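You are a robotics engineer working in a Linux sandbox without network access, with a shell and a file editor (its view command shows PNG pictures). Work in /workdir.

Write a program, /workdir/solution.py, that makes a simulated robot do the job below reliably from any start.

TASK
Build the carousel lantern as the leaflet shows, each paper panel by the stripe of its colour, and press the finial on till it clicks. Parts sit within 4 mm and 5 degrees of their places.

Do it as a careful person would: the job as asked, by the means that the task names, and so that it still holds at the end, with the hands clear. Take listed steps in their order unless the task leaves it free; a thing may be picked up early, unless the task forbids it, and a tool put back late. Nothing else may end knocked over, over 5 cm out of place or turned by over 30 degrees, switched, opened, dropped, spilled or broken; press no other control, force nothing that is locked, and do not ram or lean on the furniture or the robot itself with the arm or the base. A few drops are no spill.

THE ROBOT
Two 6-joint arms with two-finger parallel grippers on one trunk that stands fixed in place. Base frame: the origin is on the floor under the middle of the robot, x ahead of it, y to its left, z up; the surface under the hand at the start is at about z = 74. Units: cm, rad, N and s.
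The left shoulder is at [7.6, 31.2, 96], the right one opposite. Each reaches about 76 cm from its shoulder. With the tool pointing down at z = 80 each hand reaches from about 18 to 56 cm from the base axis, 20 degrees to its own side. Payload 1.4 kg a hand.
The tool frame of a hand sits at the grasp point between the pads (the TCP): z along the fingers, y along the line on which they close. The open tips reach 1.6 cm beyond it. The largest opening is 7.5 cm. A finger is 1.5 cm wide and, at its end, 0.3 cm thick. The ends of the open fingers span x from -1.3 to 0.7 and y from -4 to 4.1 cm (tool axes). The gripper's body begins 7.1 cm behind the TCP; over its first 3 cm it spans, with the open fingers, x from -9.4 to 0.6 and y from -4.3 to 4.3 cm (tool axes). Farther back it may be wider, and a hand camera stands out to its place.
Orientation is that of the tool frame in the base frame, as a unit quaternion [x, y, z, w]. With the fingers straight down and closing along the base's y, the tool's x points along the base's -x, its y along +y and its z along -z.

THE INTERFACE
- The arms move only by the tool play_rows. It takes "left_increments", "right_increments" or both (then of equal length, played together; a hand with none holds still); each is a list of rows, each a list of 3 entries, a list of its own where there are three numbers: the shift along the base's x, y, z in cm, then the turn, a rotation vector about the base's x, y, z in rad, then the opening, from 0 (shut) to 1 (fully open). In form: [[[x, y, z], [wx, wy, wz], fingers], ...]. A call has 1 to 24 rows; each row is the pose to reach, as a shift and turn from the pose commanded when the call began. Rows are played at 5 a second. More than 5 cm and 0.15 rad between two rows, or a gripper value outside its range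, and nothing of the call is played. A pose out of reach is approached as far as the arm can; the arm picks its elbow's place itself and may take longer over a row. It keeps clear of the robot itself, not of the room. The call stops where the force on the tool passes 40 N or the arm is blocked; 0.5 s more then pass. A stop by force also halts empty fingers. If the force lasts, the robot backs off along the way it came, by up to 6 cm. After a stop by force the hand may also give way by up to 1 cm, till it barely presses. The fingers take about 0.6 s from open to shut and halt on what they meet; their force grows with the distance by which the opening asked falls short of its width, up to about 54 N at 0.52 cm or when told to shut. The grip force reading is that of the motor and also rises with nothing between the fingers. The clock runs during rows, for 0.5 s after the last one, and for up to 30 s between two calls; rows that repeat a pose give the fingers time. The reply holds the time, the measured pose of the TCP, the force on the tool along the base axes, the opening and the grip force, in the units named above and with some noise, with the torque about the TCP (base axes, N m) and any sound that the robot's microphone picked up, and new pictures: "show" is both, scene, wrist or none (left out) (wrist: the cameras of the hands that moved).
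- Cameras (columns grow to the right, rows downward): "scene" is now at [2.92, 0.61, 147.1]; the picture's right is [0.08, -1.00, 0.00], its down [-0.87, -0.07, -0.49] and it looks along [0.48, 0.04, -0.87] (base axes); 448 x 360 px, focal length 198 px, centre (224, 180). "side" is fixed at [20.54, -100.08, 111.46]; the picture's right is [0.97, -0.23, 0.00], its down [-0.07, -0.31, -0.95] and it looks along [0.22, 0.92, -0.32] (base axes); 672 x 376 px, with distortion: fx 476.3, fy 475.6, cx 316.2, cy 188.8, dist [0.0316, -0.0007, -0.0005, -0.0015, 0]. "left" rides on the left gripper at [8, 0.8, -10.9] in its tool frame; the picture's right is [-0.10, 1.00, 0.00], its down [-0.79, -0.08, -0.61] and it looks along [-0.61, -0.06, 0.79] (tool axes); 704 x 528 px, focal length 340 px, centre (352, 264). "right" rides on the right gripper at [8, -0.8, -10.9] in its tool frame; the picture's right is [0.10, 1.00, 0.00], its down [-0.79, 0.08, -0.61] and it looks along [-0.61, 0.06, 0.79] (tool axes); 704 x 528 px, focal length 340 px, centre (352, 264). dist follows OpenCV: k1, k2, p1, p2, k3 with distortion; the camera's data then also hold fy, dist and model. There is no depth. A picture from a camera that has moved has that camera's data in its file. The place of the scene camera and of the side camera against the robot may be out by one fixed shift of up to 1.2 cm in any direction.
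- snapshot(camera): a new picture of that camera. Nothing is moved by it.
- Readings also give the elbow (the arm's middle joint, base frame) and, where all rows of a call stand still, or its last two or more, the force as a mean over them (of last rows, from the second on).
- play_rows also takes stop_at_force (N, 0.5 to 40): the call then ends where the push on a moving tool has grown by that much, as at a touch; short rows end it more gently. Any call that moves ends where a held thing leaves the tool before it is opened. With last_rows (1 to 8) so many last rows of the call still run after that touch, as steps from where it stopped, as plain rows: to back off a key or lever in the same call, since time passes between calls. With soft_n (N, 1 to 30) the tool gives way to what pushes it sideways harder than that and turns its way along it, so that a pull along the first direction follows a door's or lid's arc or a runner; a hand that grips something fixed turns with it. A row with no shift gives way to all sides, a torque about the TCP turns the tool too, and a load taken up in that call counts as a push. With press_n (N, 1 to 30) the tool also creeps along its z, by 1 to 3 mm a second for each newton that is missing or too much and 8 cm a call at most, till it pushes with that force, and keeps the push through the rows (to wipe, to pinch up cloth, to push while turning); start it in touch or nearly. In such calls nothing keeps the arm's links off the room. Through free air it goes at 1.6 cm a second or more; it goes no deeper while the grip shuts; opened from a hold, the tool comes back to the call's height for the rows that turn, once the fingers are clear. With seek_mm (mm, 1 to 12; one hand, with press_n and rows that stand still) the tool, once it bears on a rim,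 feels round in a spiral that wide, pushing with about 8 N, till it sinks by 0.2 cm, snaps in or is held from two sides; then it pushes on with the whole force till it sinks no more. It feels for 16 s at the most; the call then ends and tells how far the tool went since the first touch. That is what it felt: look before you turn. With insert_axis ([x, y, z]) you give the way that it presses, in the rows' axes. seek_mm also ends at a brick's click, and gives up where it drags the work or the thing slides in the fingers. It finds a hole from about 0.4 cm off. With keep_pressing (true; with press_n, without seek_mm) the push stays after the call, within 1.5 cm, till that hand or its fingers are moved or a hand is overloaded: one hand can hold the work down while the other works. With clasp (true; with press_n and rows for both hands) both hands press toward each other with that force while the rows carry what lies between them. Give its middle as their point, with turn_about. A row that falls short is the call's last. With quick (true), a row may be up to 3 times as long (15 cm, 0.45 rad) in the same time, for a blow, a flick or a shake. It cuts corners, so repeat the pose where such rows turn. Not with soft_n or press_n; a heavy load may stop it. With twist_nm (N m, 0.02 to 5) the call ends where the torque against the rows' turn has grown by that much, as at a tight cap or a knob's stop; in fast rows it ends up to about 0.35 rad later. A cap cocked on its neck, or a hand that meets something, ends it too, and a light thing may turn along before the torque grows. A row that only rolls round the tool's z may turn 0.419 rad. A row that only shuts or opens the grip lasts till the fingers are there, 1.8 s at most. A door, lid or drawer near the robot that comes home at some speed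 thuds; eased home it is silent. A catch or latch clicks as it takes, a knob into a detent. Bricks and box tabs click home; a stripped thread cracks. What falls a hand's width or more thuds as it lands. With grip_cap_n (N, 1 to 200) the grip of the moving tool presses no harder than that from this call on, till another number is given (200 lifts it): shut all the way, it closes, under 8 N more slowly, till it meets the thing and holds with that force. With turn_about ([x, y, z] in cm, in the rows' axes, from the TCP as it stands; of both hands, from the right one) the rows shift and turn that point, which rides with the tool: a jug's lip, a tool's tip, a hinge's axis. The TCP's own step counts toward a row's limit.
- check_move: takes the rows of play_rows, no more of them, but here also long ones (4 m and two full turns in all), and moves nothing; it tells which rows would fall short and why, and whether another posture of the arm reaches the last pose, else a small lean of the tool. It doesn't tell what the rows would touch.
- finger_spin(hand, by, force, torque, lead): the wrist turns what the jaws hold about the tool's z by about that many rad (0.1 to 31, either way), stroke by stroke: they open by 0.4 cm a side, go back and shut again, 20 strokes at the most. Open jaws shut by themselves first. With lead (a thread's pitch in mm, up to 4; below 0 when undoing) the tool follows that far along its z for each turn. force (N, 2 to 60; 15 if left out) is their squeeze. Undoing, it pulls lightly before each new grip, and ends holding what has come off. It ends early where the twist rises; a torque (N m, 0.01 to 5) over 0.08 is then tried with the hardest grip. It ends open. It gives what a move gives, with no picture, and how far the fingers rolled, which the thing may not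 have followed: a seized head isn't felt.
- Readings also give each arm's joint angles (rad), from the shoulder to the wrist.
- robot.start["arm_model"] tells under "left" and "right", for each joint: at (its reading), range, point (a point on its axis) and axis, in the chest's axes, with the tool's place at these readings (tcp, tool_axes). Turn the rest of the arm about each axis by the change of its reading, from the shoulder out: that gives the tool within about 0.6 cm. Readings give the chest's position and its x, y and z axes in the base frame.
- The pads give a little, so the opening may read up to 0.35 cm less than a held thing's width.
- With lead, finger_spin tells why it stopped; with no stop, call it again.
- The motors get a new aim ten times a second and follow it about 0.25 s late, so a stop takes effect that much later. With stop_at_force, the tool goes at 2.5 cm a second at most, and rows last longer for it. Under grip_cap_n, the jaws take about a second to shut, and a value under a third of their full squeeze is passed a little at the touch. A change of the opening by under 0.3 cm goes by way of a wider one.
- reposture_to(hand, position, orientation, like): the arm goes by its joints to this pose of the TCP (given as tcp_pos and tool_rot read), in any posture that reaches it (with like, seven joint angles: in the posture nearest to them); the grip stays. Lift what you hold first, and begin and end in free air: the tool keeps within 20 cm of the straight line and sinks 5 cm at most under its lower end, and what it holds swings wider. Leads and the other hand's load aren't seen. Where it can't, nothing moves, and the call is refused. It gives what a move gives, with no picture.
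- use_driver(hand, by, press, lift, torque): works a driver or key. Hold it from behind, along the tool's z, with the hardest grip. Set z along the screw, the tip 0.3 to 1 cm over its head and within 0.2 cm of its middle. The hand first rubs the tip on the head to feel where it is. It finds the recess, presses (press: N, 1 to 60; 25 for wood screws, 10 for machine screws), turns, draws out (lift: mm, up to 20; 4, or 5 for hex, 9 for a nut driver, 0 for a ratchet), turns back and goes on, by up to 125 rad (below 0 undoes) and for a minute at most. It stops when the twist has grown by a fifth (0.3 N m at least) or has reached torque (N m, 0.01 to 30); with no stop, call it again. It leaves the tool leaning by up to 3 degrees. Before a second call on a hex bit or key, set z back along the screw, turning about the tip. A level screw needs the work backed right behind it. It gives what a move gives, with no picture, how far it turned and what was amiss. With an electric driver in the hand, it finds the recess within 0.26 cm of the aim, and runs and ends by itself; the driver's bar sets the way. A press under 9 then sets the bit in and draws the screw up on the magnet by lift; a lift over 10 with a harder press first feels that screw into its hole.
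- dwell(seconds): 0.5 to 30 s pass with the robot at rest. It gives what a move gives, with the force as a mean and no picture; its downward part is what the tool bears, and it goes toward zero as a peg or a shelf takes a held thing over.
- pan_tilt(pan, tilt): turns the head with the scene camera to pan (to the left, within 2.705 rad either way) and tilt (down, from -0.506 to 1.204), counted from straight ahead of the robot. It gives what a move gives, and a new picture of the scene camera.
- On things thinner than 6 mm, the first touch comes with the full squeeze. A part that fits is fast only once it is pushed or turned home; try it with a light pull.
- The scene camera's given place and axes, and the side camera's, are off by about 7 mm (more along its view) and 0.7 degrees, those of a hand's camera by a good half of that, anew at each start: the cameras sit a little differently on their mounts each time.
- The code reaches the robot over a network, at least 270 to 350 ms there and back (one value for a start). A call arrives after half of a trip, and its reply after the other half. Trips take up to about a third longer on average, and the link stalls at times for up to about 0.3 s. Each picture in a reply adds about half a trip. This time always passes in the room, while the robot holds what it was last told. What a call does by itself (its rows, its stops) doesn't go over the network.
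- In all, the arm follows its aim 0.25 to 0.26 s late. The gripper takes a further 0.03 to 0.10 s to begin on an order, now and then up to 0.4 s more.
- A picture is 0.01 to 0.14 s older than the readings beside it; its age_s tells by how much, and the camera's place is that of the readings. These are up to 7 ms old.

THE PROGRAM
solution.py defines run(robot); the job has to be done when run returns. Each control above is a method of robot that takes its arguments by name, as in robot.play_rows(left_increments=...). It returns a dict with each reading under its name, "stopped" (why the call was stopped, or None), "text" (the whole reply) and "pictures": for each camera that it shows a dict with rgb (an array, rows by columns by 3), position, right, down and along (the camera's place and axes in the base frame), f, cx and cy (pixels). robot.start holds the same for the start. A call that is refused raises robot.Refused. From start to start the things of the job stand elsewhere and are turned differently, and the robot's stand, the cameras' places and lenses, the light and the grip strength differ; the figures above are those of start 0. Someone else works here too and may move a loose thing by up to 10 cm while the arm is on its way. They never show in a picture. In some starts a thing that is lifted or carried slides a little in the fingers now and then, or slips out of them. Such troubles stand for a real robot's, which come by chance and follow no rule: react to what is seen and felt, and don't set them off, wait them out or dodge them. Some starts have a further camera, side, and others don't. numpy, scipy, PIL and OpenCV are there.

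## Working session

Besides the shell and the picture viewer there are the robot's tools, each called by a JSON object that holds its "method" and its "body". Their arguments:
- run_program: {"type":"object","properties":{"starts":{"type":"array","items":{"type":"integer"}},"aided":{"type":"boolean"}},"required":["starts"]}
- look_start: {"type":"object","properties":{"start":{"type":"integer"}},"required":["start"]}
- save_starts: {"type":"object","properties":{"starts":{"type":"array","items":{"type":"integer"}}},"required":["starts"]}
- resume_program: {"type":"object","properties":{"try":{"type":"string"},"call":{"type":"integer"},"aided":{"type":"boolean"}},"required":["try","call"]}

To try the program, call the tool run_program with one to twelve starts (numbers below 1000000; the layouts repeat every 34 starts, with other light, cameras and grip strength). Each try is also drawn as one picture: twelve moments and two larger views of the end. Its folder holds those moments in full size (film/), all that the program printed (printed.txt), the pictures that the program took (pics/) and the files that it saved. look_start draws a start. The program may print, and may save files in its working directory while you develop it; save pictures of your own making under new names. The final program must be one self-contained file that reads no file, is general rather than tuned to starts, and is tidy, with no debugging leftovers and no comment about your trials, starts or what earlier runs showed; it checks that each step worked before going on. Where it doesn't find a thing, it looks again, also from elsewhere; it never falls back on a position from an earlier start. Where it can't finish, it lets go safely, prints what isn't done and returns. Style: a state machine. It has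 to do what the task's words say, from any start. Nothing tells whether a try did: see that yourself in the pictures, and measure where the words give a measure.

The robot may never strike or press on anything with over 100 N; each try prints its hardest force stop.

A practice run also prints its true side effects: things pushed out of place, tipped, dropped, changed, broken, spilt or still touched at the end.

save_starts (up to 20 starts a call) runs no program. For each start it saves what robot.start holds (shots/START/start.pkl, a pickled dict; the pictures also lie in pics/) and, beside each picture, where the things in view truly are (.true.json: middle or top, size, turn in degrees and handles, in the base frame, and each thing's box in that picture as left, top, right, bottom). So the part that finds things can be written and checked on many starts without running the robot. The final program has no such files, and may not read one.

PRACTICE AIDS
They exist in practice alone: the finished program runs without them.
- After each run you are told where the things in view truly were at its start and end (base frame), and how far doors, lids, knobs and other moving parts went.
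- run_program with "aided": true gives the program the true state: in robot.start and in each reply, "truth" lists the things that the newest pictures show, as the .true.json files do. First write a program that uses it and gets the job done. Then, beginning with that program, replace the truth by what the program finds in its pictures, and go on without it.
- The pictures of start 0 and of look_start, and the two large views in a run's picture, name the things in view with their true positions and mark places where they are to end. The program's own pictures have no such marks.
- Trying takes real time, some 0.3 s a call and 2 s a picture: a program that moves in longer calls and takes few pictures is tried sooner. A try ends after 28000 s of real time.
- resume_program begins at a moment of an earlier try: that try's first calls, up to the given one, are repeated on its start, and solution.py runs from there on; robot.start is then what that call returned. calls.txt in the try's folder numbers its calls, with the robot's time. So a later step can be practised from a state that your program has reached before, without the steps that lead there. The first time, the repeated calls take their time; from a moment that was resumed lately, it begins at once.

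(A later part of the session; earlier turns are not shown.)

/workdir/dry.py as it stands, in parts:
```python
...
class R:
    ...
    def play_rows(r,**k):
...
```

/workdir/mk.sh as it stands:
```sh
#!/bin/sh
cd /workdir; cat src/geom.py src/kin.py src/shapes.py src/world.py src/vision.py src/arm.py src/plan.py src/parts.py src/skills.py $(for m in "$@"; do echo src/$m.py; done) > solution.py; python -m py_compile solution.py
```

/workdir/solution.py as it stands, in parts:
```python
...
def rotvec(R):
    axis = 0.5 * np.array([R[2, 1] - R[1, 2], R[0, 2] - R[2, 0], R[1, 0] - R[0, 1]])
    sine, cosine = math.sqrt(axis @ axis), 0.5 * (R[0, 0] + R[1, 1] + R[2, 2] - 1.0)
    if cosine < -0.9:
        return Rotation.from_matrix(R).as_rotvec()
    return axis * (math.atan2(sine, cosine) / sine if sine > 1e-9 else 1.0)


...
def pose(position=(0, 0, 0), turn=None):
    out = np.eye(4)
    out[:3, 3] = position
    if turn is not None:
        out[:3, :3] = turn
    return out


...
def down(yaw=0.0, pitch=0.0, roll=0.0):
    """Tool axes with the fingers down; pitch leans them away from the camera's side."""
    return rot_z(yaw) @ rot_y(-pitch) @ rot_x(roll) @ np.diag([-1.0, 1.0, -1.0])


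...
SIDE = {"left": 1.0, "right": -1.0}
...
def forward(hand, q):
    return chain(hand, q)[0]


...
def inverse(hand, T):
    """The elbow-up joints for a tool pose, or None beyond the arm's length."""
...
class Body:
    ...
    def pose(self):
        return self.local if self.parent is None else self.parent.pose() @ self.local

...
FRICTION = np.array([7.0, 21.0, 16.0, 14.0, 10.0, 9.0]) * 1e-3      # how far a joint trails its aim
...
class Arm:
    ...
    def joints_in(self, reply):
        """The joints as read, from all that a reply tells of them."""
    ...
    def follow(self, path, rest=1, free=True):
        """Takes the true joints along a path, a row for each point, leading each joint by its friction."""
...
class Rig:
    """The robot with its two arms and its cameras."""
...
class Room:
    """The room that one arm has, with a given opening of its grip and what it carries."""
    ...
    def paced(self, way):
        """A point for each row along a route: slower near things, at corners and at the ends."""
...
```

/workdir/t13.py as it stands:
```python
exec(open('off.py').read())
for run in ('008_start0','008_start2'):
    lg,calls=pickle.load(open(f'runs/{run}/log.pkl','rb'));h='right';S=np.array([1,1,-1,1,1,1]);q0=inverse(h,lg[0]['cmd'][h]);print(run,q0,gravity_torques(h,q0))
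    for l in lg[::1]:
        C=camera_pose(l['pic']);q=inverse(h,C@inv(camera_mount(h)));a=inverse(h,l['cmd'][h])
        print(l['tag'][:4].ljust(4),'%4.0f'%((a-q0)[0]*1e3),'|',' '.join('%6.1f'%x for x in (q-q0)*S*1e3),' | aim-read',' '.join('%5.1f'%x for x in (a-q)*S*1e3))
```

```bash
cd /workdir; python t13.py; cat src/ex6.py; ls runs; ls runs/008_start0 | head -30
```

```text
008_start0 [ 0.493  0.265  1.955  0.538 -0.021 -0.052] [7.81  5.502 0.62  0.012]
0       0 |    6.8  -16.9    8.8   14.3    5.5  -10.1  | aim-read  -6.8  16.9  -8.8 -14.3  -5.5  10.1
step    5 |    7.3  -11.5    8.3   10.5    7.2   -3.4  | aim-read  -2.3  16.5  -3.3  -5.5  -2.2   8.4
step   10 |    9.4  -10.7    8.1   10.5    7.9    3.7  | aim-read   0.6  20.7   1.9  -0.5   2.1   6.3
step   15 |   12.1    0.7    8.9   12.7    8.6    8.3  | aim-read   2.9  14.3   6.1   2.3   6.4   6.7
step   20 |   13.3    4.1    8.6   13.1   11.8   16.2  | aim-read   6.7  15.9  11.4   6.9   8.2   3.8
step   25 |   18.9    7.0   10.5   15.7   12.7   19.2  | aim-read   6.1  18.0  14.5   9.3  12.3   5.8
step   30 |   25.6    9.9   10.8   16.2   13.6   20.3  | aim-read   4.4  20.1  19.2  13.8  16.4   9.7
step   35 |   27.8   19.8   23.1   27.2   26.7   26.0  | aim-read   7.2  15.2  11.9   7.8   8.3   9.0
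step   37 |   28.2   20.4   22.7   27.5   30.7   33.7  | aim-read   8.8  16.6  14.3   9.5   6.3   3.3
step   39 |   30.8   20.7   24.1   28.2   30.9   33.8  | aim-read   8.2  18.3  14.9  10.8   8.1   5.2
step   41 |   34.3   22.5   25.2   30.3   31.0   32.5  | aim-read   6.7  18.5  15.8  10.7  10.0   8.5
step   43 |   36.6   27.0   28.4   33.9   30.9   32.5  | aim-read   6.4  16.0  14.6   9.1  12.1  10.5
step   45 |   36.6   29.4   34.4   41.1   34.1   39.8  | aim-read   8.4  15.6  10.6   3.9  10.9   5.2
step   47 |   41.6   31.5   33.6   40.1   34.0   39.4  | aim-read   5.4  15.5  13.4   6.9  13.0   7.6
step   49 |   43.6   34.8   40.5   46.5   34.0   39.6  | aim-read   5.4  14.2   8.5   2.5  15.0   9.4
step   45 |   42.7   34.0   40.5   46.9   36.8   39.7  | aim-read   2.3  11.0   4.5  -1.9   8.2   5.3
step   41 |   42.0   33.9   40.7   47.2   35.1   39.4  | aim-read  -1.0   7.1   0.3  -6.2   5.9   1.6
step   37 |   40.0   34.1   40.4   47.2   34.6   39.2  | aim-read  -3.0   2.9  -3.4 -10.2   2.4  -2.2
step   33 |   37.9   34.0   43.0   46.8   33.9   39.1  | aim-read  -4.9  -1.0 -10.0 -13.8  -0.9  -6.1
step   29 |   36.7   32.2   40.3   42.5   33.1   39.0  | aim-read  -7.7  -3.2 -11.3 -13.5  -4.1 -10.0
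step   25 |   32.3   33.2   38.2   37.9   32.9   34.1  | aim-read  -7.3  -8.2 -13.2 -12.9  -7.9  -9.1
step   21 |   25.9   33.3   37.1   37.9   32.8   30.3  | aim-read  -4.9 -12.3 -16.1 -16.9 -11.8  -9.3
step   17 |   23.2   31.9   30.8   33.5   30.0   24.5  | aim-read  -6.2 -14.9 -13.8 -16.5 -13.0  -7.5
step   13 |   21.1   30.7   21.5   22.3   24.7   20.4  | aim-read  -8.1 -17.7  -8.5  -9.3 -11.7  -7.4
step    9 |   18.2   29.6   17.2   19.5   19.6   17.3  | aim-read  -9.2 -20.6  -8.2 -10.5 -10.6  -8.3
step    5 |   15.1   29.2   17.4   20.2   14.1   14.3  | aim-read -10.1 -24.2 -12.4 -15.2  -9.1  -9.3
step    1 |    6.7   25.3   16.2   18.7   14.4   12.7  | aim-read  -5.7 -24.3 -15.2 -17.7 -13.4 -11.7
step   -1 |    6.3   23.8   14.4   14.8   10.4    4.3  | aim-read  -7.3 -24.8 -15.4 -15.8 -11.4  -5.3
step   -3 |    3.7   22.9   14.4   15.8    7.6    5.2  | aim-read  -6.7 -25.9 -17.4 -18.8 -10.6  -8.2
step   -5 |    2.3   22.5   13.9   15.7    7.5    5.5  | aim-read  -7.3 -27.5 -18.9 -20.7 -12.5 -10.5
step   -7 |   -2.0   18.2    9.1   12.3    1.6   -0.8  | aim-read  -5.0 -25.2 -16.1 -19.3  -8.6  -6.2
step   -9 |   -3.0   16.3    7.6    9.4    1.1   -1.6  | aim-read  -6.0 -25.3 -16.6 -18.4 -10.1  -7.4
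step  -11 |   -4.7   15.7    5.4    8.0   -1.6   -0.5  | aim-read  -6.3 -26.7 -16.4 -19.0  -9.4 -10.5
step  -13 |   -7.1   10.7    0.5    5.4   -0.8   -1.4  | aim-read  -5.9 -23.7 -13.5 -18.4 -12.2 -11.6
step  -15 |   -8.3    4.5   -7.0   -0.8   -5.7   -8.0  | aim-read  -6.7 -19.5  -8.0 -14.2  -9.3  -7.0
step  -17 |   -9.0    4.8   -6.7   -1.8   -8.0   -7.6  | aim-read  -8.0 -21.8 -10.3 -15.2  -9.0  -9.4
step  -13 |   -9.1    4.6   -7.3   -2.4   -6.6   -7.5  | aim-read  -3.9 -17.6  -5.7 -10.6  -6.4  -5.5
step   -9 |   -9.1    4.2   -7.3   -2.3   -5.7   -7.0  | aim-read   0.1 -13.2  -1.7  -6.7  -3.3  -2.0
step   -5 |   -8.2    5.1   -8.0   -3.5   -4.3   -6.3  | aim-read   3.2 -10.1   3.0  -1.5  -0.7   1.3
step   -1 |   -5.3    4.4   -7.5   -2.7   -3.5   -3.8  | aim-read   4.3  -5.4   6.5   1.7   2.5   2.8
step    3 |   -3.2    5.4   -6.6   -2.8   -2.8   -4.4  | aim-read   6.2  -2.4   9.6   5.8   5.8   7.4
step    7 |   -1.3    4.9   -7.5   -3.9    0.9    0.0  | aim-read   8.3   2.1  14.5  10.9   6.1   7.0
step   11 |    7.5    6.4    1.8    8.3    0.5    0.5  | aim-read   3.5   4.6   9.2   2.7  10.5  10.5
step   15 |    8.0    6.7    1.4    7.2    7.8    7.2  | aim-read   7.0   8.3  13.6   7.8   7.2   7.8
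step   19 |   14.1    7.3    1.6    7.0    7.6   11.0  | aim-read   4.9  11.7  17.4  12.0  11.4   8.0
step   23 |   18.7    9.9   11.1   16.9    9.4   14.9  | aim-read   4.3  13.1  11.9   6.1  13.6   8.1
step   27 |   19.1   10.4   12.5   17.2   19.7   19.2  | aim-read   7.9  16.6  14.5   9.8   7.3   7.8
step   31 |   24.3   13.1   12.7   18.5   21.6   21.7  | aim-read   6.7  17.9  18.3  12.5   9.4   9.3
step   35 |   28.7   20.4   18.3   21.5   23.5   24.9  | aim-read   6.3  14.6  16.7  13.5  11.5  10.1
step   39 |   34.3   20.5   21.6   30.2   26.2   28.7  | aim-read   4.7  18.5  17.4   8.8  12.8  10.3
jump  -10 |   -8.0   14.5   -2.7   -1.7    2.4    1.3  | aim-read  -2.0 -24.5  -7.3  -8.3 -12.4 -11.3
jump   35 |   29.0   16.8   18.2   25.7   26.7   26.6  | aim-read   6.0  18.2  16.8   9.3   8.3   8.4
jump  -10 |   -6.8   10.0   -1.3    3.0    3.8    0.3  | aim-read  -3.2 -20.0  -8.7 -13.0 -13.8 -10.3
jump   35 |   34.6   14.5   13.5   21.4   21.8   23.3  | aim-read   0.4  20.5  21.5  13.6  13.2  11.7
008_start2 [ 0.7    0.422  1.737  0.611 -0.098 -0.245] [9.211 5.603 0.601 0.057]
0       0 |   -2.5  -16.2   10.8   17.7   13.7   -6.6  | aim-read   2.5  16.2 -10.8 -17.7 -13.7   6.6
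step    5 |    0.5  -15.8   10.4   10.7   13.7   -1.6  | aim-read   4.5  20.8  -5.4  -5.7  -8.7   6.6
step   10 |    9.1  -12.2   10.8   11.5   13.4    0.4  | aim-read   0.9  22.2  -0.8  -1.5  -3.4   9.6
step   15 |    9.1   -4.5   10.4   11.2   16.1    7.2  | aim-read   5.9  19.5   4.6   3.8  -1.1   7.8
step   20 |   15.7   -0.5   10.7   11.7   16.4   13.8  | aim-read   4.3  20.5   9.3   8.3   3.6   6.2
step   25 |   23.8    4.8   10.3   10.9   16.5   18.7  | aim-read   1.2  20.2  14.7  14.1   8.5   6.3
step   30 |   25.3   12.0   11.8   15.4   20.7   19.5  | aim-read   4.7  18.0  18.2  14.6   9.3  10.5
step   35 |   31.4   14.7   14.7   18.6   22.5   27.9  | aim-read   3.6  20.3  20.3  16.4  12.5   7.1
step   37 |   34.9   18.7   18.4   21.3   22.7   28.3  | aim-read   2.1  18.3  18.6  15.7  14.3   8.7
step   39 |   36.7   19.9   19.4   26.9   27.6   28.4  | aim-read   2.3  19.1  19.6  12.1  11.4  10.6
step   41 |   38.0   25.6   29.4   35.8   28.5   29.9  | aim-read   3.0  15.4  11.6   5.2  12.5  11.1
step   43 |   38.0   26.4   29.0   35.3   36.5   38.6  | aim-read   5.0  16.6  14.0   7.7   6.5   4.4
step   45 |   39.0   26.8   29.7   35.4   36.6   38.6  | aim-read   6.0  18.2  15.3   9.6   8.4   6.4
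step   47 |   42.9   32.7   34.0   38.9   36.4   38.6  | aim-read   4.1  14.3  13.0   8.1  10.6   8.4
step   49 |   44.4   32.1   34.9   39.6   43.7   46.3  | aim-read   4.6  16.9  14.1   9.4   5.3   2.7
step   45 |   45.0   32.4   35.6   39.8   41.8   45.7  | aim-read   0.0  12.6   9.4   5.2   3.2  -0.7
step   41 |   43.6   32.0   35.7   39.7   41.1   44.9  | aim-read  -2.6   9.0   5.3   1.3  -0.1  -3.9
step   37 |   41.0   31.8   34.4   38.7   41.2   44.5  | aim-read  -4.0   5.2   2.6  -1.7  -4.2  -7.5
step   33 |   37.7   32.2   35.9   39.8   41.0   43.6  | aim-read  -4.7   0.8  -2.9  -6.8  -8.0 -10.6
step   29 |   35.7   32.2   35.3   38.7   39.2   36.0  | aim-read  -6.7  -3.2  -6.3  -9.7 -10.2  -7.0
step   25 |   32.8   31.1   34.4   36.8   32.7   30.2  | aim-read  -7.8  -6.1  -9.4 -11.8  -7.7  -5.2
step   21 |   26.0   31.2   34.3   36.7   28.4   30.1  | aim-read  -5.0 -10.2 -13.3 -15.7  -7.4  -9.1
step   17 |   22.2   30.7   25.5   25.7   28.6   30.1  | aim-read  -5.2 -13.7  -8.5  -8.7 -11.6 -13.1
step   13 |   18.2   30.5   24.5   24.8   27.6   23.8  | aim-read  -5.2 -17.5 -11.5 -11.8 -14.6 -10.8
step    9 |   15.7   30.4   18.9   17.5   22.2   19.2  | aim-read  -6.7 -21.4  -9.9  -8.5 -13.2 -10.2
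step    5 |   12.2   29.3   18.6   17.9   17.3   15.1  | aim-read  -7.2 -24.3 -13.6 -12.9 -12.3 -10.1
step    1 |    8.8   29.9   19.0   17.7   11.5   11.5  | aim-read  -7.8 -28.9 -18.0 -16.7 -10.5 -10.5
step   -1 |    3.7   26.3   11.6   11.0   11.6    6.3  | aim-read  -4.7 -27.3 -12.6 -12.0 -12.6  -7.3
step   -3 |    3.3   25.2   12.4   11.6    7.9    5.5  | aim-read  -6.3 -28.2 -15.4 -14.6 -10.9  -8.5
step   -5 |   -1.7   25.8   12.3   11.1    7.9    6.1  | aim-read  -3.3 -30.8 -17.3 -16.1 -12.9 -11.1
step   -7 |   -2.7   21.0    8.3    8.2    4.6    4.6  | aim-read  -4.3 -28.0 -15.3 -15.2 -11.6 -11.6
step   -9 |   -5.0   18.7    1.6    1.9    4.2    4.5  | aim-read  -4.0 -27.7 -10.6 -10.9 -13.2 -13.5
step  -11 |   -8.5   17.8    1.0    1.5    3.5   -2.4  | aim-read  -2.5 -28.8 -12.0 -12.5 -14.5  -8.6
step  -13 |   -7.8   15.9    1.5    0.7   -6.2   -4.0  | aim-read  -5.2 -28.9 -14.5 -13.7  -6.8  -9.0
step  -15 |   -8.4   14.3   -0.1   -1.6   -5.9   -5.9  | aim-read  -6.6 -29.3 -14.9 -13.4  -9.1  -9.1
step  -17 |  -12.1   12.4   -0.9   -2.0   -6.0   -5.6  | aim-read  -4.9 -29.4 -16.1 -15.0 -11.0 -11.4
step  -13 |  -11.1   11.9   -2.6   -2.6   -6.2   -6.7  | aim-read  -1.9 -24.9 -10.4 -10.4  -6.8  -6.3
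step   -9 |   -7.8   12.6   -1.7   -2.0   -5.7   -6.3  | aim-read  -1.2 -21.6  -7.3  -7.0  -3.3  -2.7
step   -5 |   -6.4   11.9   -2.0   -1.5   -4.7   -5.8  | aim-read   1.4 -16.9  -3.0  -3.5  -0.3   0.8
step   -1 |   -4.7   13.0   -1.7   -2.5   -3.9   -3.7  | aim-read   3.7 -14.0   0.7   1.5   2.9   2.7
step    3 |   -3.6   11.8   -2.6   -2.5   -2.4   -2.9  | aim-read   6.6  -8.8   5.6   5.5   5.4   5.9
step    7 |    1.4   12.4   -1.8   -2.5   -0.5    1.6  | aim-read   5.6  -5.4   8.8   9.5   7.5   5.4
step   11 |    9.3   13.0   -0.6   -1.7    4.9    5.6  | aim-read   1.7  -2.0  11.6  12.7   6.1   5.4
step   15 |   11.9   12.7   -0.4    3.8    5.6    5.8  | aim-read   3.1   2.3  15.4  11.2   9.4   9.2
step   19 |   15.1   12.8    4.8   10.0    6.9   12.6  | aim-read   3.9   6.2  14.2   9.0  12.1   6.4
step   23 |   22.1   13.5    6.8   10.4    7.2   16.4  | aim-read   0.9   9.5  16.2  12.6  15.8   6.6
step   27 |   23.6   13.3   11.7   15.1   14.3   22.2  | aim-read   3.4  13.7  15.3  11.9  12.7   4.8
step   31 |   26.8   14.5   12.1   14.0   21.8   26.8  | aim-read   4.2  16.5  18.9  17.0   9.2   4.2
step   35 |   34.8   17.4   17.5   20.2   22.0   26.5  | aim-read   0.2  17.6  17.5  14.8  13.0   8.5
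step   39 |   35.1   27.3   28.8   32.4   30.0   33.7  | aim-read   3.9  11.7  10.2   6.6   9.0   5.3
jump  -10 |  -10.3   16.8   -0.4    2.6    2.6   -0.4  | aim-read   0.3 -26.8  -9.6 -12.6 -12.6  -9.6
jump   35 |   36.2   20.5   17.1   17.5   24.1   27.5  | aim-read  -1.2  14.5  17.9  17.5  10.9   7.5
jump  -10 |   -7.6   18.5    5.1    6.5    1.9   -1.0  | aim-read  -2.4 -28.5 -15.1 -16.5 -11.9  -9.0
jump   35 |   35.3   20.7   20.7   22.3   24.3   26.5  | aim-read  -0.3  14.3  14.3  12.7  10.7   8.5

def travel(arm,T,grip=None):
    if grip is not None and abs(grip-arm.grip)>.01: arm.fingers(grip)
    room=Room.now(arm);q=inverse(arm.hand,T);g=room.gap(q)
    if g<0.1: log('travel: goal blocked',g);return False
    way=room.route(arm.joints,q)
    if way is None: log('no route');return False
    ok=arm.follow(room.paced(way),rest=2);log('travel',arm.hand,len(way),'gap',g,'err',10*(arm.tool[:3,3]-T[:3,3]),ok);return ok
def view(arm,P,d,az,el,beta,bodies):
    q=best_view(arm,np.array(P,float)+beta*np.array([[1,1,0],[1,-1,0],[-1,1,0],[-1,-1,0],[0,0,0.]]),d,liking(az*DEGREE,el*DEGREE),through=bodies)
    if q is None or not travel(arm,forward(arm.hand,q)): log('no view');return
    p=arm.rig.look(arm)
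    for b in bodies: p.locate(b,.45)
def settle(arm,point,goal,tol,tries=8):
    for k in range(tries):
        e=inv(goal)@arm.tool@point;log('  settle mm',10*e[:3,3],'deg',np.degrees(rotvec(e[:3,:3])))
        if arm.settle(point,goal,tol,0): return True
        arm.settle(point,goal,tol,1)
def pick(arm,b,G,width,lift,refs,back=5):
    rig=arm.rig;w=rig.world
    travel(arm,b.pose()@G@pose([0,0,-back]),width+2.4);p=rig.look(arm)
    for r in refs+[b]: p.locate(r,.45)
    arm.glide(b.pose()@G,.7);settle(arm,np.eye(4),b.pose()@G,[.2,.07,.2,.02,.04,.03])
    p=rig.look(arm)
    for r in refs+[b]: p.locate(r,.45)
    settle(arm,np.eye(4),b.pose()@G,[.2,.07,.2,.02,.04,.03])
    arm.fingers(0.0);log('grip',arm.opening,arm.reply[arm.hand+'_grasp_force'])
    w.attach(b,arm);arm.held=b;w.loosen(b,[.08,.08,.08,.015,.02,.015],arm.tool)
    rig.look(arm).locate(b,.4)
    arm.glide(shifted(arm.tool,lift*UP),.5);w.loosen(b,[.03,.02,.05,.005,.02,.005],arm.tool)
    rig.look(arm).locate(b,.4);log('held',unscrew(inv(G)@inv(b.local)))
def setup(robot):
    import time
    spy=instrument(robot);rig=Rig(spy);w=rig.world;L,R=rig.arms
    for a in rig.arms: 
        a.follow(Room(a).paced([a.joints,inverse(a.hand,pose([13,53*SIDE[a.hand],101],down(1.2*SIDE[a.hand],.2)))]))
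    spy.pan_tilt(pan=0.0,tilt=1.05);rig.look_from_above();T=spy.truth;T=T['things'] if isinstance(T,dict) else T
    B=from_truth(w,T);rx,ry=B['rack'].pose()[:2,3]
    f=Body(w,'furniture',blocks_shape(((12,-90,60),(110,70,74)),((-9,-46,80),(16,46,86.6)),((-3,-3,86),(3,3,150)),((1.5,25.5,86),(10.5,34.5,100)),((1.5,-34.5,86),(10.5,-25.5,100)),((rx-12,ry+27.5,60),(120,ry+40,150)),((rx+22,ry+15,96),(120,ry+30,140))));w.put(f,np.eye(4),[0]*6)
    lf=Body(w,'leaflet',blocks_shape(((0,-22,0),(1,22,32))));w.put(lf,pose([rx+20.5,ry-27,74],rot_y(.49)),[0]*6)
    base=B['base'];P=base.pose()[:3,3]
    for a in rig.arms:
        s=SIDE[a.hand]
        for d,az,el,be in ((34,-45*s,40,8),(27,-85*s,45,8),(27,-10*s,35,8)): view(a,P,d,az,el,be,[base])
        travel(a,pose([22,32*s,99],down(0,.2)))
    return rig,B
def run(robot):
    rig,B=setup(robot);w=rig.world;L,R=rig.arms;base,rack=B['base'],B['rack'];RP=rack.pose()[:3,3]
    posts=[B[f'post{k}'] for k in range(4)];pan=[B[c] for c in RACK_ORDER]
    for d,az,el,be in ((32,50,55,8),(26,85,62,8),(24,65,40,8)): view(R,RP+[0,-3,5],d,az,el,be,[base,rack]+posts+pan+[B['spindle']])
    view(R,B['spindle'].pose()[:3,3]+3*UP,15,50,55,1,[base,rack,B['spindle']])
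    for n in ('carousel','frame','finial'):
        for d,az,el,be in ((20,0,25,4),(17,-30 if n!='frame' else 20,65,3)): view(R,B[n].pose()[:3,3],d,az,el,be,[base,B[n]])
    travel(R,pose([22,-32,99],down(0,.2)))
    for d,az,el,be in ((32,-5,35,8),(24,-30,50,8),(22,5,60,6)): view(L,RP+[-3,3,6],d,az,el,be,[base,rack]+posts+pan+[B['spindle']])
    view(L,B['light1'].pose()[:3,3],17,-60,30,2,[rack,B['light0'],B['light1']])
    b=posts[0];pick(L,b,pose([0,0,9],down(0,30*DEGREE)),1.8,3.0,[rack])
    goal=base.pose()@pose([-7,7,0]);travel(L,shifted(goal,7*UP)@inv(b.local))
    p=rig.look(L);p.locate(base);p.locate(b,.4)
    for d,az,el in ((17,60,75),(15,95,70)): view(R,goal[:3,3]+6*UP,d,az,el,1,[base,b])
    view(R,goal[:3,3]+2*UP,22,85,60,2,[base,b])
    L.glide(shifted(base.pose()@pose([-7,7,0]),2.8*UP)@inv(b.local),.7)
    for k in range(3):
        for a in (L,R):
            p=rig.look(a);p.locate(base);p.locate(b,.4)
        log('doubt mm',10*np.sqrt(np.diag(w.doubt(base,b))))
        settle(L,b.local@pose([0,0,-2]),base.pose()@pose([-7,7,.3]),[.035,.035,.15,.015,.015,.02],10)
003_start0
004_start0
005_start0
005_start10
005_start2
006_start0
007_start0
008_start0
008_start2
009_start0
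010_start12
010_start16
010_start2
010_start20
010_start25
010_start3
calls.txt
film
film.png
log.pkl
pics
printed.txt
solution.py
x000.png
x001.png
x002.png
x003.png
x004.png
x005.png
x006.png
x007.png
x008.png
x009.png
x010.png
x011.png
x012.png
x013.png
x014.png
x015.png
x016.png
x017.png
x018.png
x019.png
x020.png
x021.png
x022.png
```

```bash
cd /workdir; cat > src/ex8.py <<'EOF'

def run(robot):
    import pickle
    rig=Rig(robot);A=rig.arms;R=np.random.default_rng(int(abs(robot.start['left_tcp_pos'][0])*100+abs(robot.start['right_tcp_pos'][1])*1000))
    LOG=[]
    for a in A:
        s=SIDE[a.hand];q=inverse(a.hand,pose([R.uniform(36,44),17*s,96],down(-.3*s,R.uniform(.3,.6))))
        a.follow(Room(a).paced([a.joints,inverse(a.hand,pose([32,25*s,100],down(0,.3))),q]),rest=2)
    aim=[a.aim.copy() for a in A];read=[a.read.copy() for a in A]
    def play(tag,seqs):
        k={}
        for i,a in enumerate(A):
            S=forward(a.hand,aim[i]);P=[forward(a.hand,q) for q in seqs[i]]
            k[a.hand+'_increments']=[[(T[:3,3]-S[:3,3]).tolist(),rotvec(T[:3,:3]@S[:3,:3].T).tolist(),1.0] for T in P]
        try: r=robot.play_rows(**k)
        except robot.Refused as e: print('refused',tag,str(e)[:80]);return
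        new=[a.joints_in(r) for a in A]
        LOG.append(dict(tag=tag,seqs=seqs,aim0=[x.copy() for x in aim],before=[x.copy() for x in read],after=new,t=r['t'],stopped=r['stopped'],F=[r[a.hand+'_contact_force'] for a in A]))
        for i in range(2): aim[i]=seqs[i][-1].copy();read[i]=new[i]
    L0=np.array([0,-.004,0,0,0,0]);SG=np.array([1,1,-1,1,1,1.])
    home=[x.copy() for x in aim]
    for rep in range(3):
        for kind,(n,hold,amp) in enumerate(((8,1,1.9),(16,1,1.9),(6,2,1.7),(11,2,1.7))):
            seqs=[]
            for i in range(2):
                c=home[i]+R.normal(size=6)*.008;sg=R.choice([-1,1])
                seqs.append([c+sg*SG*FRICTION*(-1)**k*(amp+(.6-amp)*k/(n-1)) for k in range(n) for _ in range(hold)]+[c,c])
            play(('dither',kind),seqs)
    for width,amps in ((1,np.arange(1.0,2.9,.3)),(3,np.arange(.8,1.75,.15))):
        for js in ((0,2),(3,4),(1,5)):
            for sg in (1,-1):
                for amp in amps:
                    seqs=[]
                    for i in range(2):
                        c=read[i]+L0;e=np.zeros(6);e[list(js)]=1
                        seqs.append([c+sg*amp*e*FRICTION]*width+[c])
                    play(('pulse',width,js,sg*amp),seqs)
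    pickle.dump(LOG,open('log.pkl','wb'))
EOF
./mk.sh ex8; sed -i 's/^/ /;s/^ //' solution.py; grep -n "log(" solution.py | head -3
```

```text
1421:                options.append((price + strain(q) + 3 * abs(math.log(scale)) + 0.01 * room.span(q, arm.joints), q))
1767:            log('go', arm.hand, way and len(way), 'gap', room.gap(q), 'from', room.gap(arm.joints))  #D
1780:        log('rest', arm.hand, way and len(way))  #D
```

{"method": "run_program", "body": {"starts": [0,2,12], "aided": true}}

```text
start 0: the program ran to its end; ended at 178 s after 98 calls; force stops 0; side effects: none; picture: runs/011_start0/film.png
truly, at the start (base frame, cm): lantern base middle [43.1, -11.4, 75.4], turned -94.0 degrees; grooved post middle [32.8, 15.5, 83.0], turned -90.0 degrees; grooved post middle [38.6, 15.5, 83.0], turned -90.0 degrees; grooved post middle [44.4, 15.5, 83.0], turned -90.0 degrees; grooved post middle [50.2, 15.5, 83.0], turned -90.0 degrees; green paper panel middle [33.0, 28.0, 81.2], turned -90.0 degrees; red paper panel middle [38.8, 28.0, 81.2], turned -90.0 degrees; blue paper panel middle [44.6, 28.0, 81.2], turned -90.0 degrees; yellow paper panel middle [50.4, 28.0, 81.2], turned -90.0 degrees; tea light middle [55.3, 20.2, 75.3], turned -96.0 degrees; tea light middle [24.0, 23.3, 74.9], turned 148.0 degrees; bamboo spindle middle [50.2, 8.0, 80.4], turned -90.0 degrees; carp carousel middle [41.1, -29.6, 77.6], turned -97.0 degrees; top frame middle [48.9, -48.0, 76.6], turned 105.0 degrees; lotus finial middle [27.7, -20.6, 76.0], turned 179.0 degrees; bamboo board middle [41.5, 19.5, 75.6], turned -90.0 degrees
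truly, at the end (base frame, cm): lantern base middle [43.1, -11.4, 75.4], turned -94.0 degrees; grooved post middle [32.8, 15.5, 83.0], turned -90.0 degrees; grooved post middle [38.6, 15.5, 83.0], turned -90.0 degrees; grooved post middle [44.4, 15.5, 83.0], turned -90.0 degrees; grooved post middle [50.2, 15.5, 83.0], turned -90.0 degrees; green paper panel middle [33.0, 28.0, 81.2], turned -90.0 degrees; red paper panel middle [38.8, 28.0, 81.2], turned -90.0 degrees; blue paper panel middle [44.6, 28.0, 81.2], turned -90.0 degrees; yellow paper panel middle [50.4, 28.0, 81.2], turned -90.0 degrees; tea light middle [55.3, 20.2, 75.3], turned -96.0 degrees; tea light middle [24.0, 23.3, 74.9], turned 148.0 degrees; bamboo spindle middle [50.2, 8.0, 80.4], turned -90.0 degrees; carp carousel middle [41.1, -29.6, 77.6], turned -97.0 degrees; top frame middle [48.9, -48.0, 76.6], turned 105.0 degrees; lotus finial middle [27.7, -20.6, 76.0], turned 179.0 degrees; bamboo board middle [41.5, 19.5, 75.6], turned -90.0 degrees

start 2: the program ran to its end; ended at 179 s after 98 calls; force stops 0; side effects: none; picture: runs/011_start2/film.png
truly, at the start (base frame, cm): lantern base middle [42.4, -2.6, 75.4], turned 87.0 degrees; grooved post middle [33.5, 26.0, 83.0], turned -89.0 degrees; grooved post middle [39.3, 26.1, 83.0], turned -89.0 degrees; grooved post middle [45.1, 26.3, 83.0], turned -89.0 degrees; grooved post middle [50.9, 26.4, 83.0], turned -89.0 degrees; green paper panel middle [33.0, 38.5, 81.2], turned -89.0 degrees; red paper panel middle [38.8, 38.6, 81.2], turned -89.0 degrees; blue paper panel middle [44.6, 38.8, 81.2], turned -89.0 degrees; yellow paper panel middle [50.4, 38.9, 81.2], turned -89.0 degrees; tea light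 middle [31.8, 16.0, 75.7], turned -178.0 degrees; tea light middle [25.4, 42.4, 74.9], turned 26.0 degrees; bamboo spindle middle [51.0, 18.9, 80.4], turned -89.0 degrees; carp carousel middle [43.3, -23.5, 79.9], turned -87.0 degrees; top frame middle [42.8, -44.0, 76.6], turned 24.0 degrees; lotus finial middle [30.6, -19.7, 76.8], turned -103.0 degrees; bamboo board middle [39.3, -34.2, 77.3], turned -87.0 degrees
truly, at the end (base frame, cm): lantern base middle [42.4, -2.6, 75.4], turned 87.0 degrees; grooved post middle [33.5, 26.0, 83.0], turned -89.0 degrees; grooved post middle [39.3, 26.1, 83.0], turned -89.0 degrees; grooved post middle [45.1, 26.3, 83.0], turned -89.0 degrees; grooved post middle [50.9, 26.4, 83.0], turned -89.0 degrees; green paper panel middle [33.0, 38.5, 81.2], turned -89.0 degrees; red paper panel middle [38.8, 38.6, 81.2], turned -89.0 degrees; blue paper panel middle [44.6, 38.8, 81.2], turned -89.0 degrees; yellow paper panel middle [50.4, 38.9, 81.2], turned -89.0 degrees; tea light middle [31.8, 16.0, 75.7], turned -178.0 degrees; tea light middle [25.4, 42.4, 74.9], turned 26.0 degrees; bamboo spindle middle [51.0, 18.9, 80.4], turned -89.0 degrees; carp carousel middle [43.3, -23.5, 79.9], turned -87.0 degrees; top frame middle [42.8, -44.0, 76.6], turned 24.0 degrees; lotus finial middle [30.6, -19.7, 76.8], turned -103.0 degrees; bamboo board middle [42.1, 30.2, 75.6], turned -89.0 degrees

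start 12: the program ran to its end; ended at 178 s after 98 calls; force stops 0; side effects: none; picture: runs/011_start12/film.png
truly, at the start (base frame, cm): lantern base middle [39.7, -2.3, 75.4], turned 93.0 degrees; grooved post middle [37.8, 25.5, 83.0], turned -90.0 degrees; grooved post middle [43.6, 25.5, 83.0], turned -90.0 degrees; grooved post middle [49.4, 25.5, 83.0], turned -90.0 degrees; grooved post middle [55.2, 25.5, 83.0], turned -90.0 degrees; green paper panel middle [38.0, 38.0, 81.2], turned -90.0 degrees; red paper panel middle [43.8, 38.0, 81.2], turned -90.0 degrees; blue paper panel middle [49.6, 38.0, 81.2], turned -90.0 degrees; yellow paper panel middle [55.4, 38.0, 81.2], turned -90.0 degrees; tea light middle [30.1, 20.3, 74.9], turned 89.0 degrees; tea light middle [30.8, 31.4, 74.9], turned -29.0 degrees; bamboo spindle middle [55.2, 18.0, 80.4], turned -90.0 degrees; carp carousel middle [51.7, -22.8, 79.9], turned -86.0 degrees; top frame middle [51.9, -42.3, 76.6], turned 42.0 degrees; lotus finial middle [37.1, -27.4, 76.8], turned -175.0 degrees; bamboo board middle [46.5, 29.5, 75.6], turned -90.0 degrees
truly, at the end (base frame, cm): lantern base middle [39.7, -2.3, 75.4], turned 93.0 degrees; grooved post middle [37.8, 25.5, 83.0], turned -90.0 degrees; grooved post middle [43.6, 25.5, 83.0], turned -90.0 degrees; grooved post middle [49.4, 25.5, 83.0], turned -90.0 degrees; grooved post middle [55.2, 25.5, 83.0], turned -90.0 degrees; green paper panel middle [38.0, 38.0, 81.2], turned -90.0 degrees; red paper panel middle [43.8, 38.0, 81.2], turned -90.0 degrees; blue paper panel middle [49.6, 38.0, 81.2], turned -90.0 degrees; yellow paper panel middle [55.4, 38.0, 81.2], turned -90.0 degrees; tea light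 middle [30.1, 20.3, 74.9], turned 89.0 degrees; tea light middle [30.8, 31.4, 74.9], turned -29.0 degrees; bamboo spindle middle [55.2, 18.0, 80.4], turned -90.0 degrees; carp carousel middle [51.7, -22.8, 79.9], turned -86.0 degrees; top frame middle [51.9, -42.3, 76.6], turned 42.0 degrees; lotus finial middle [37.1, -27.4, 76.8], turned -175.0 degrees; bamboo board middle [46.5, 29.5, 75.6], turned -90.0 degrees
```

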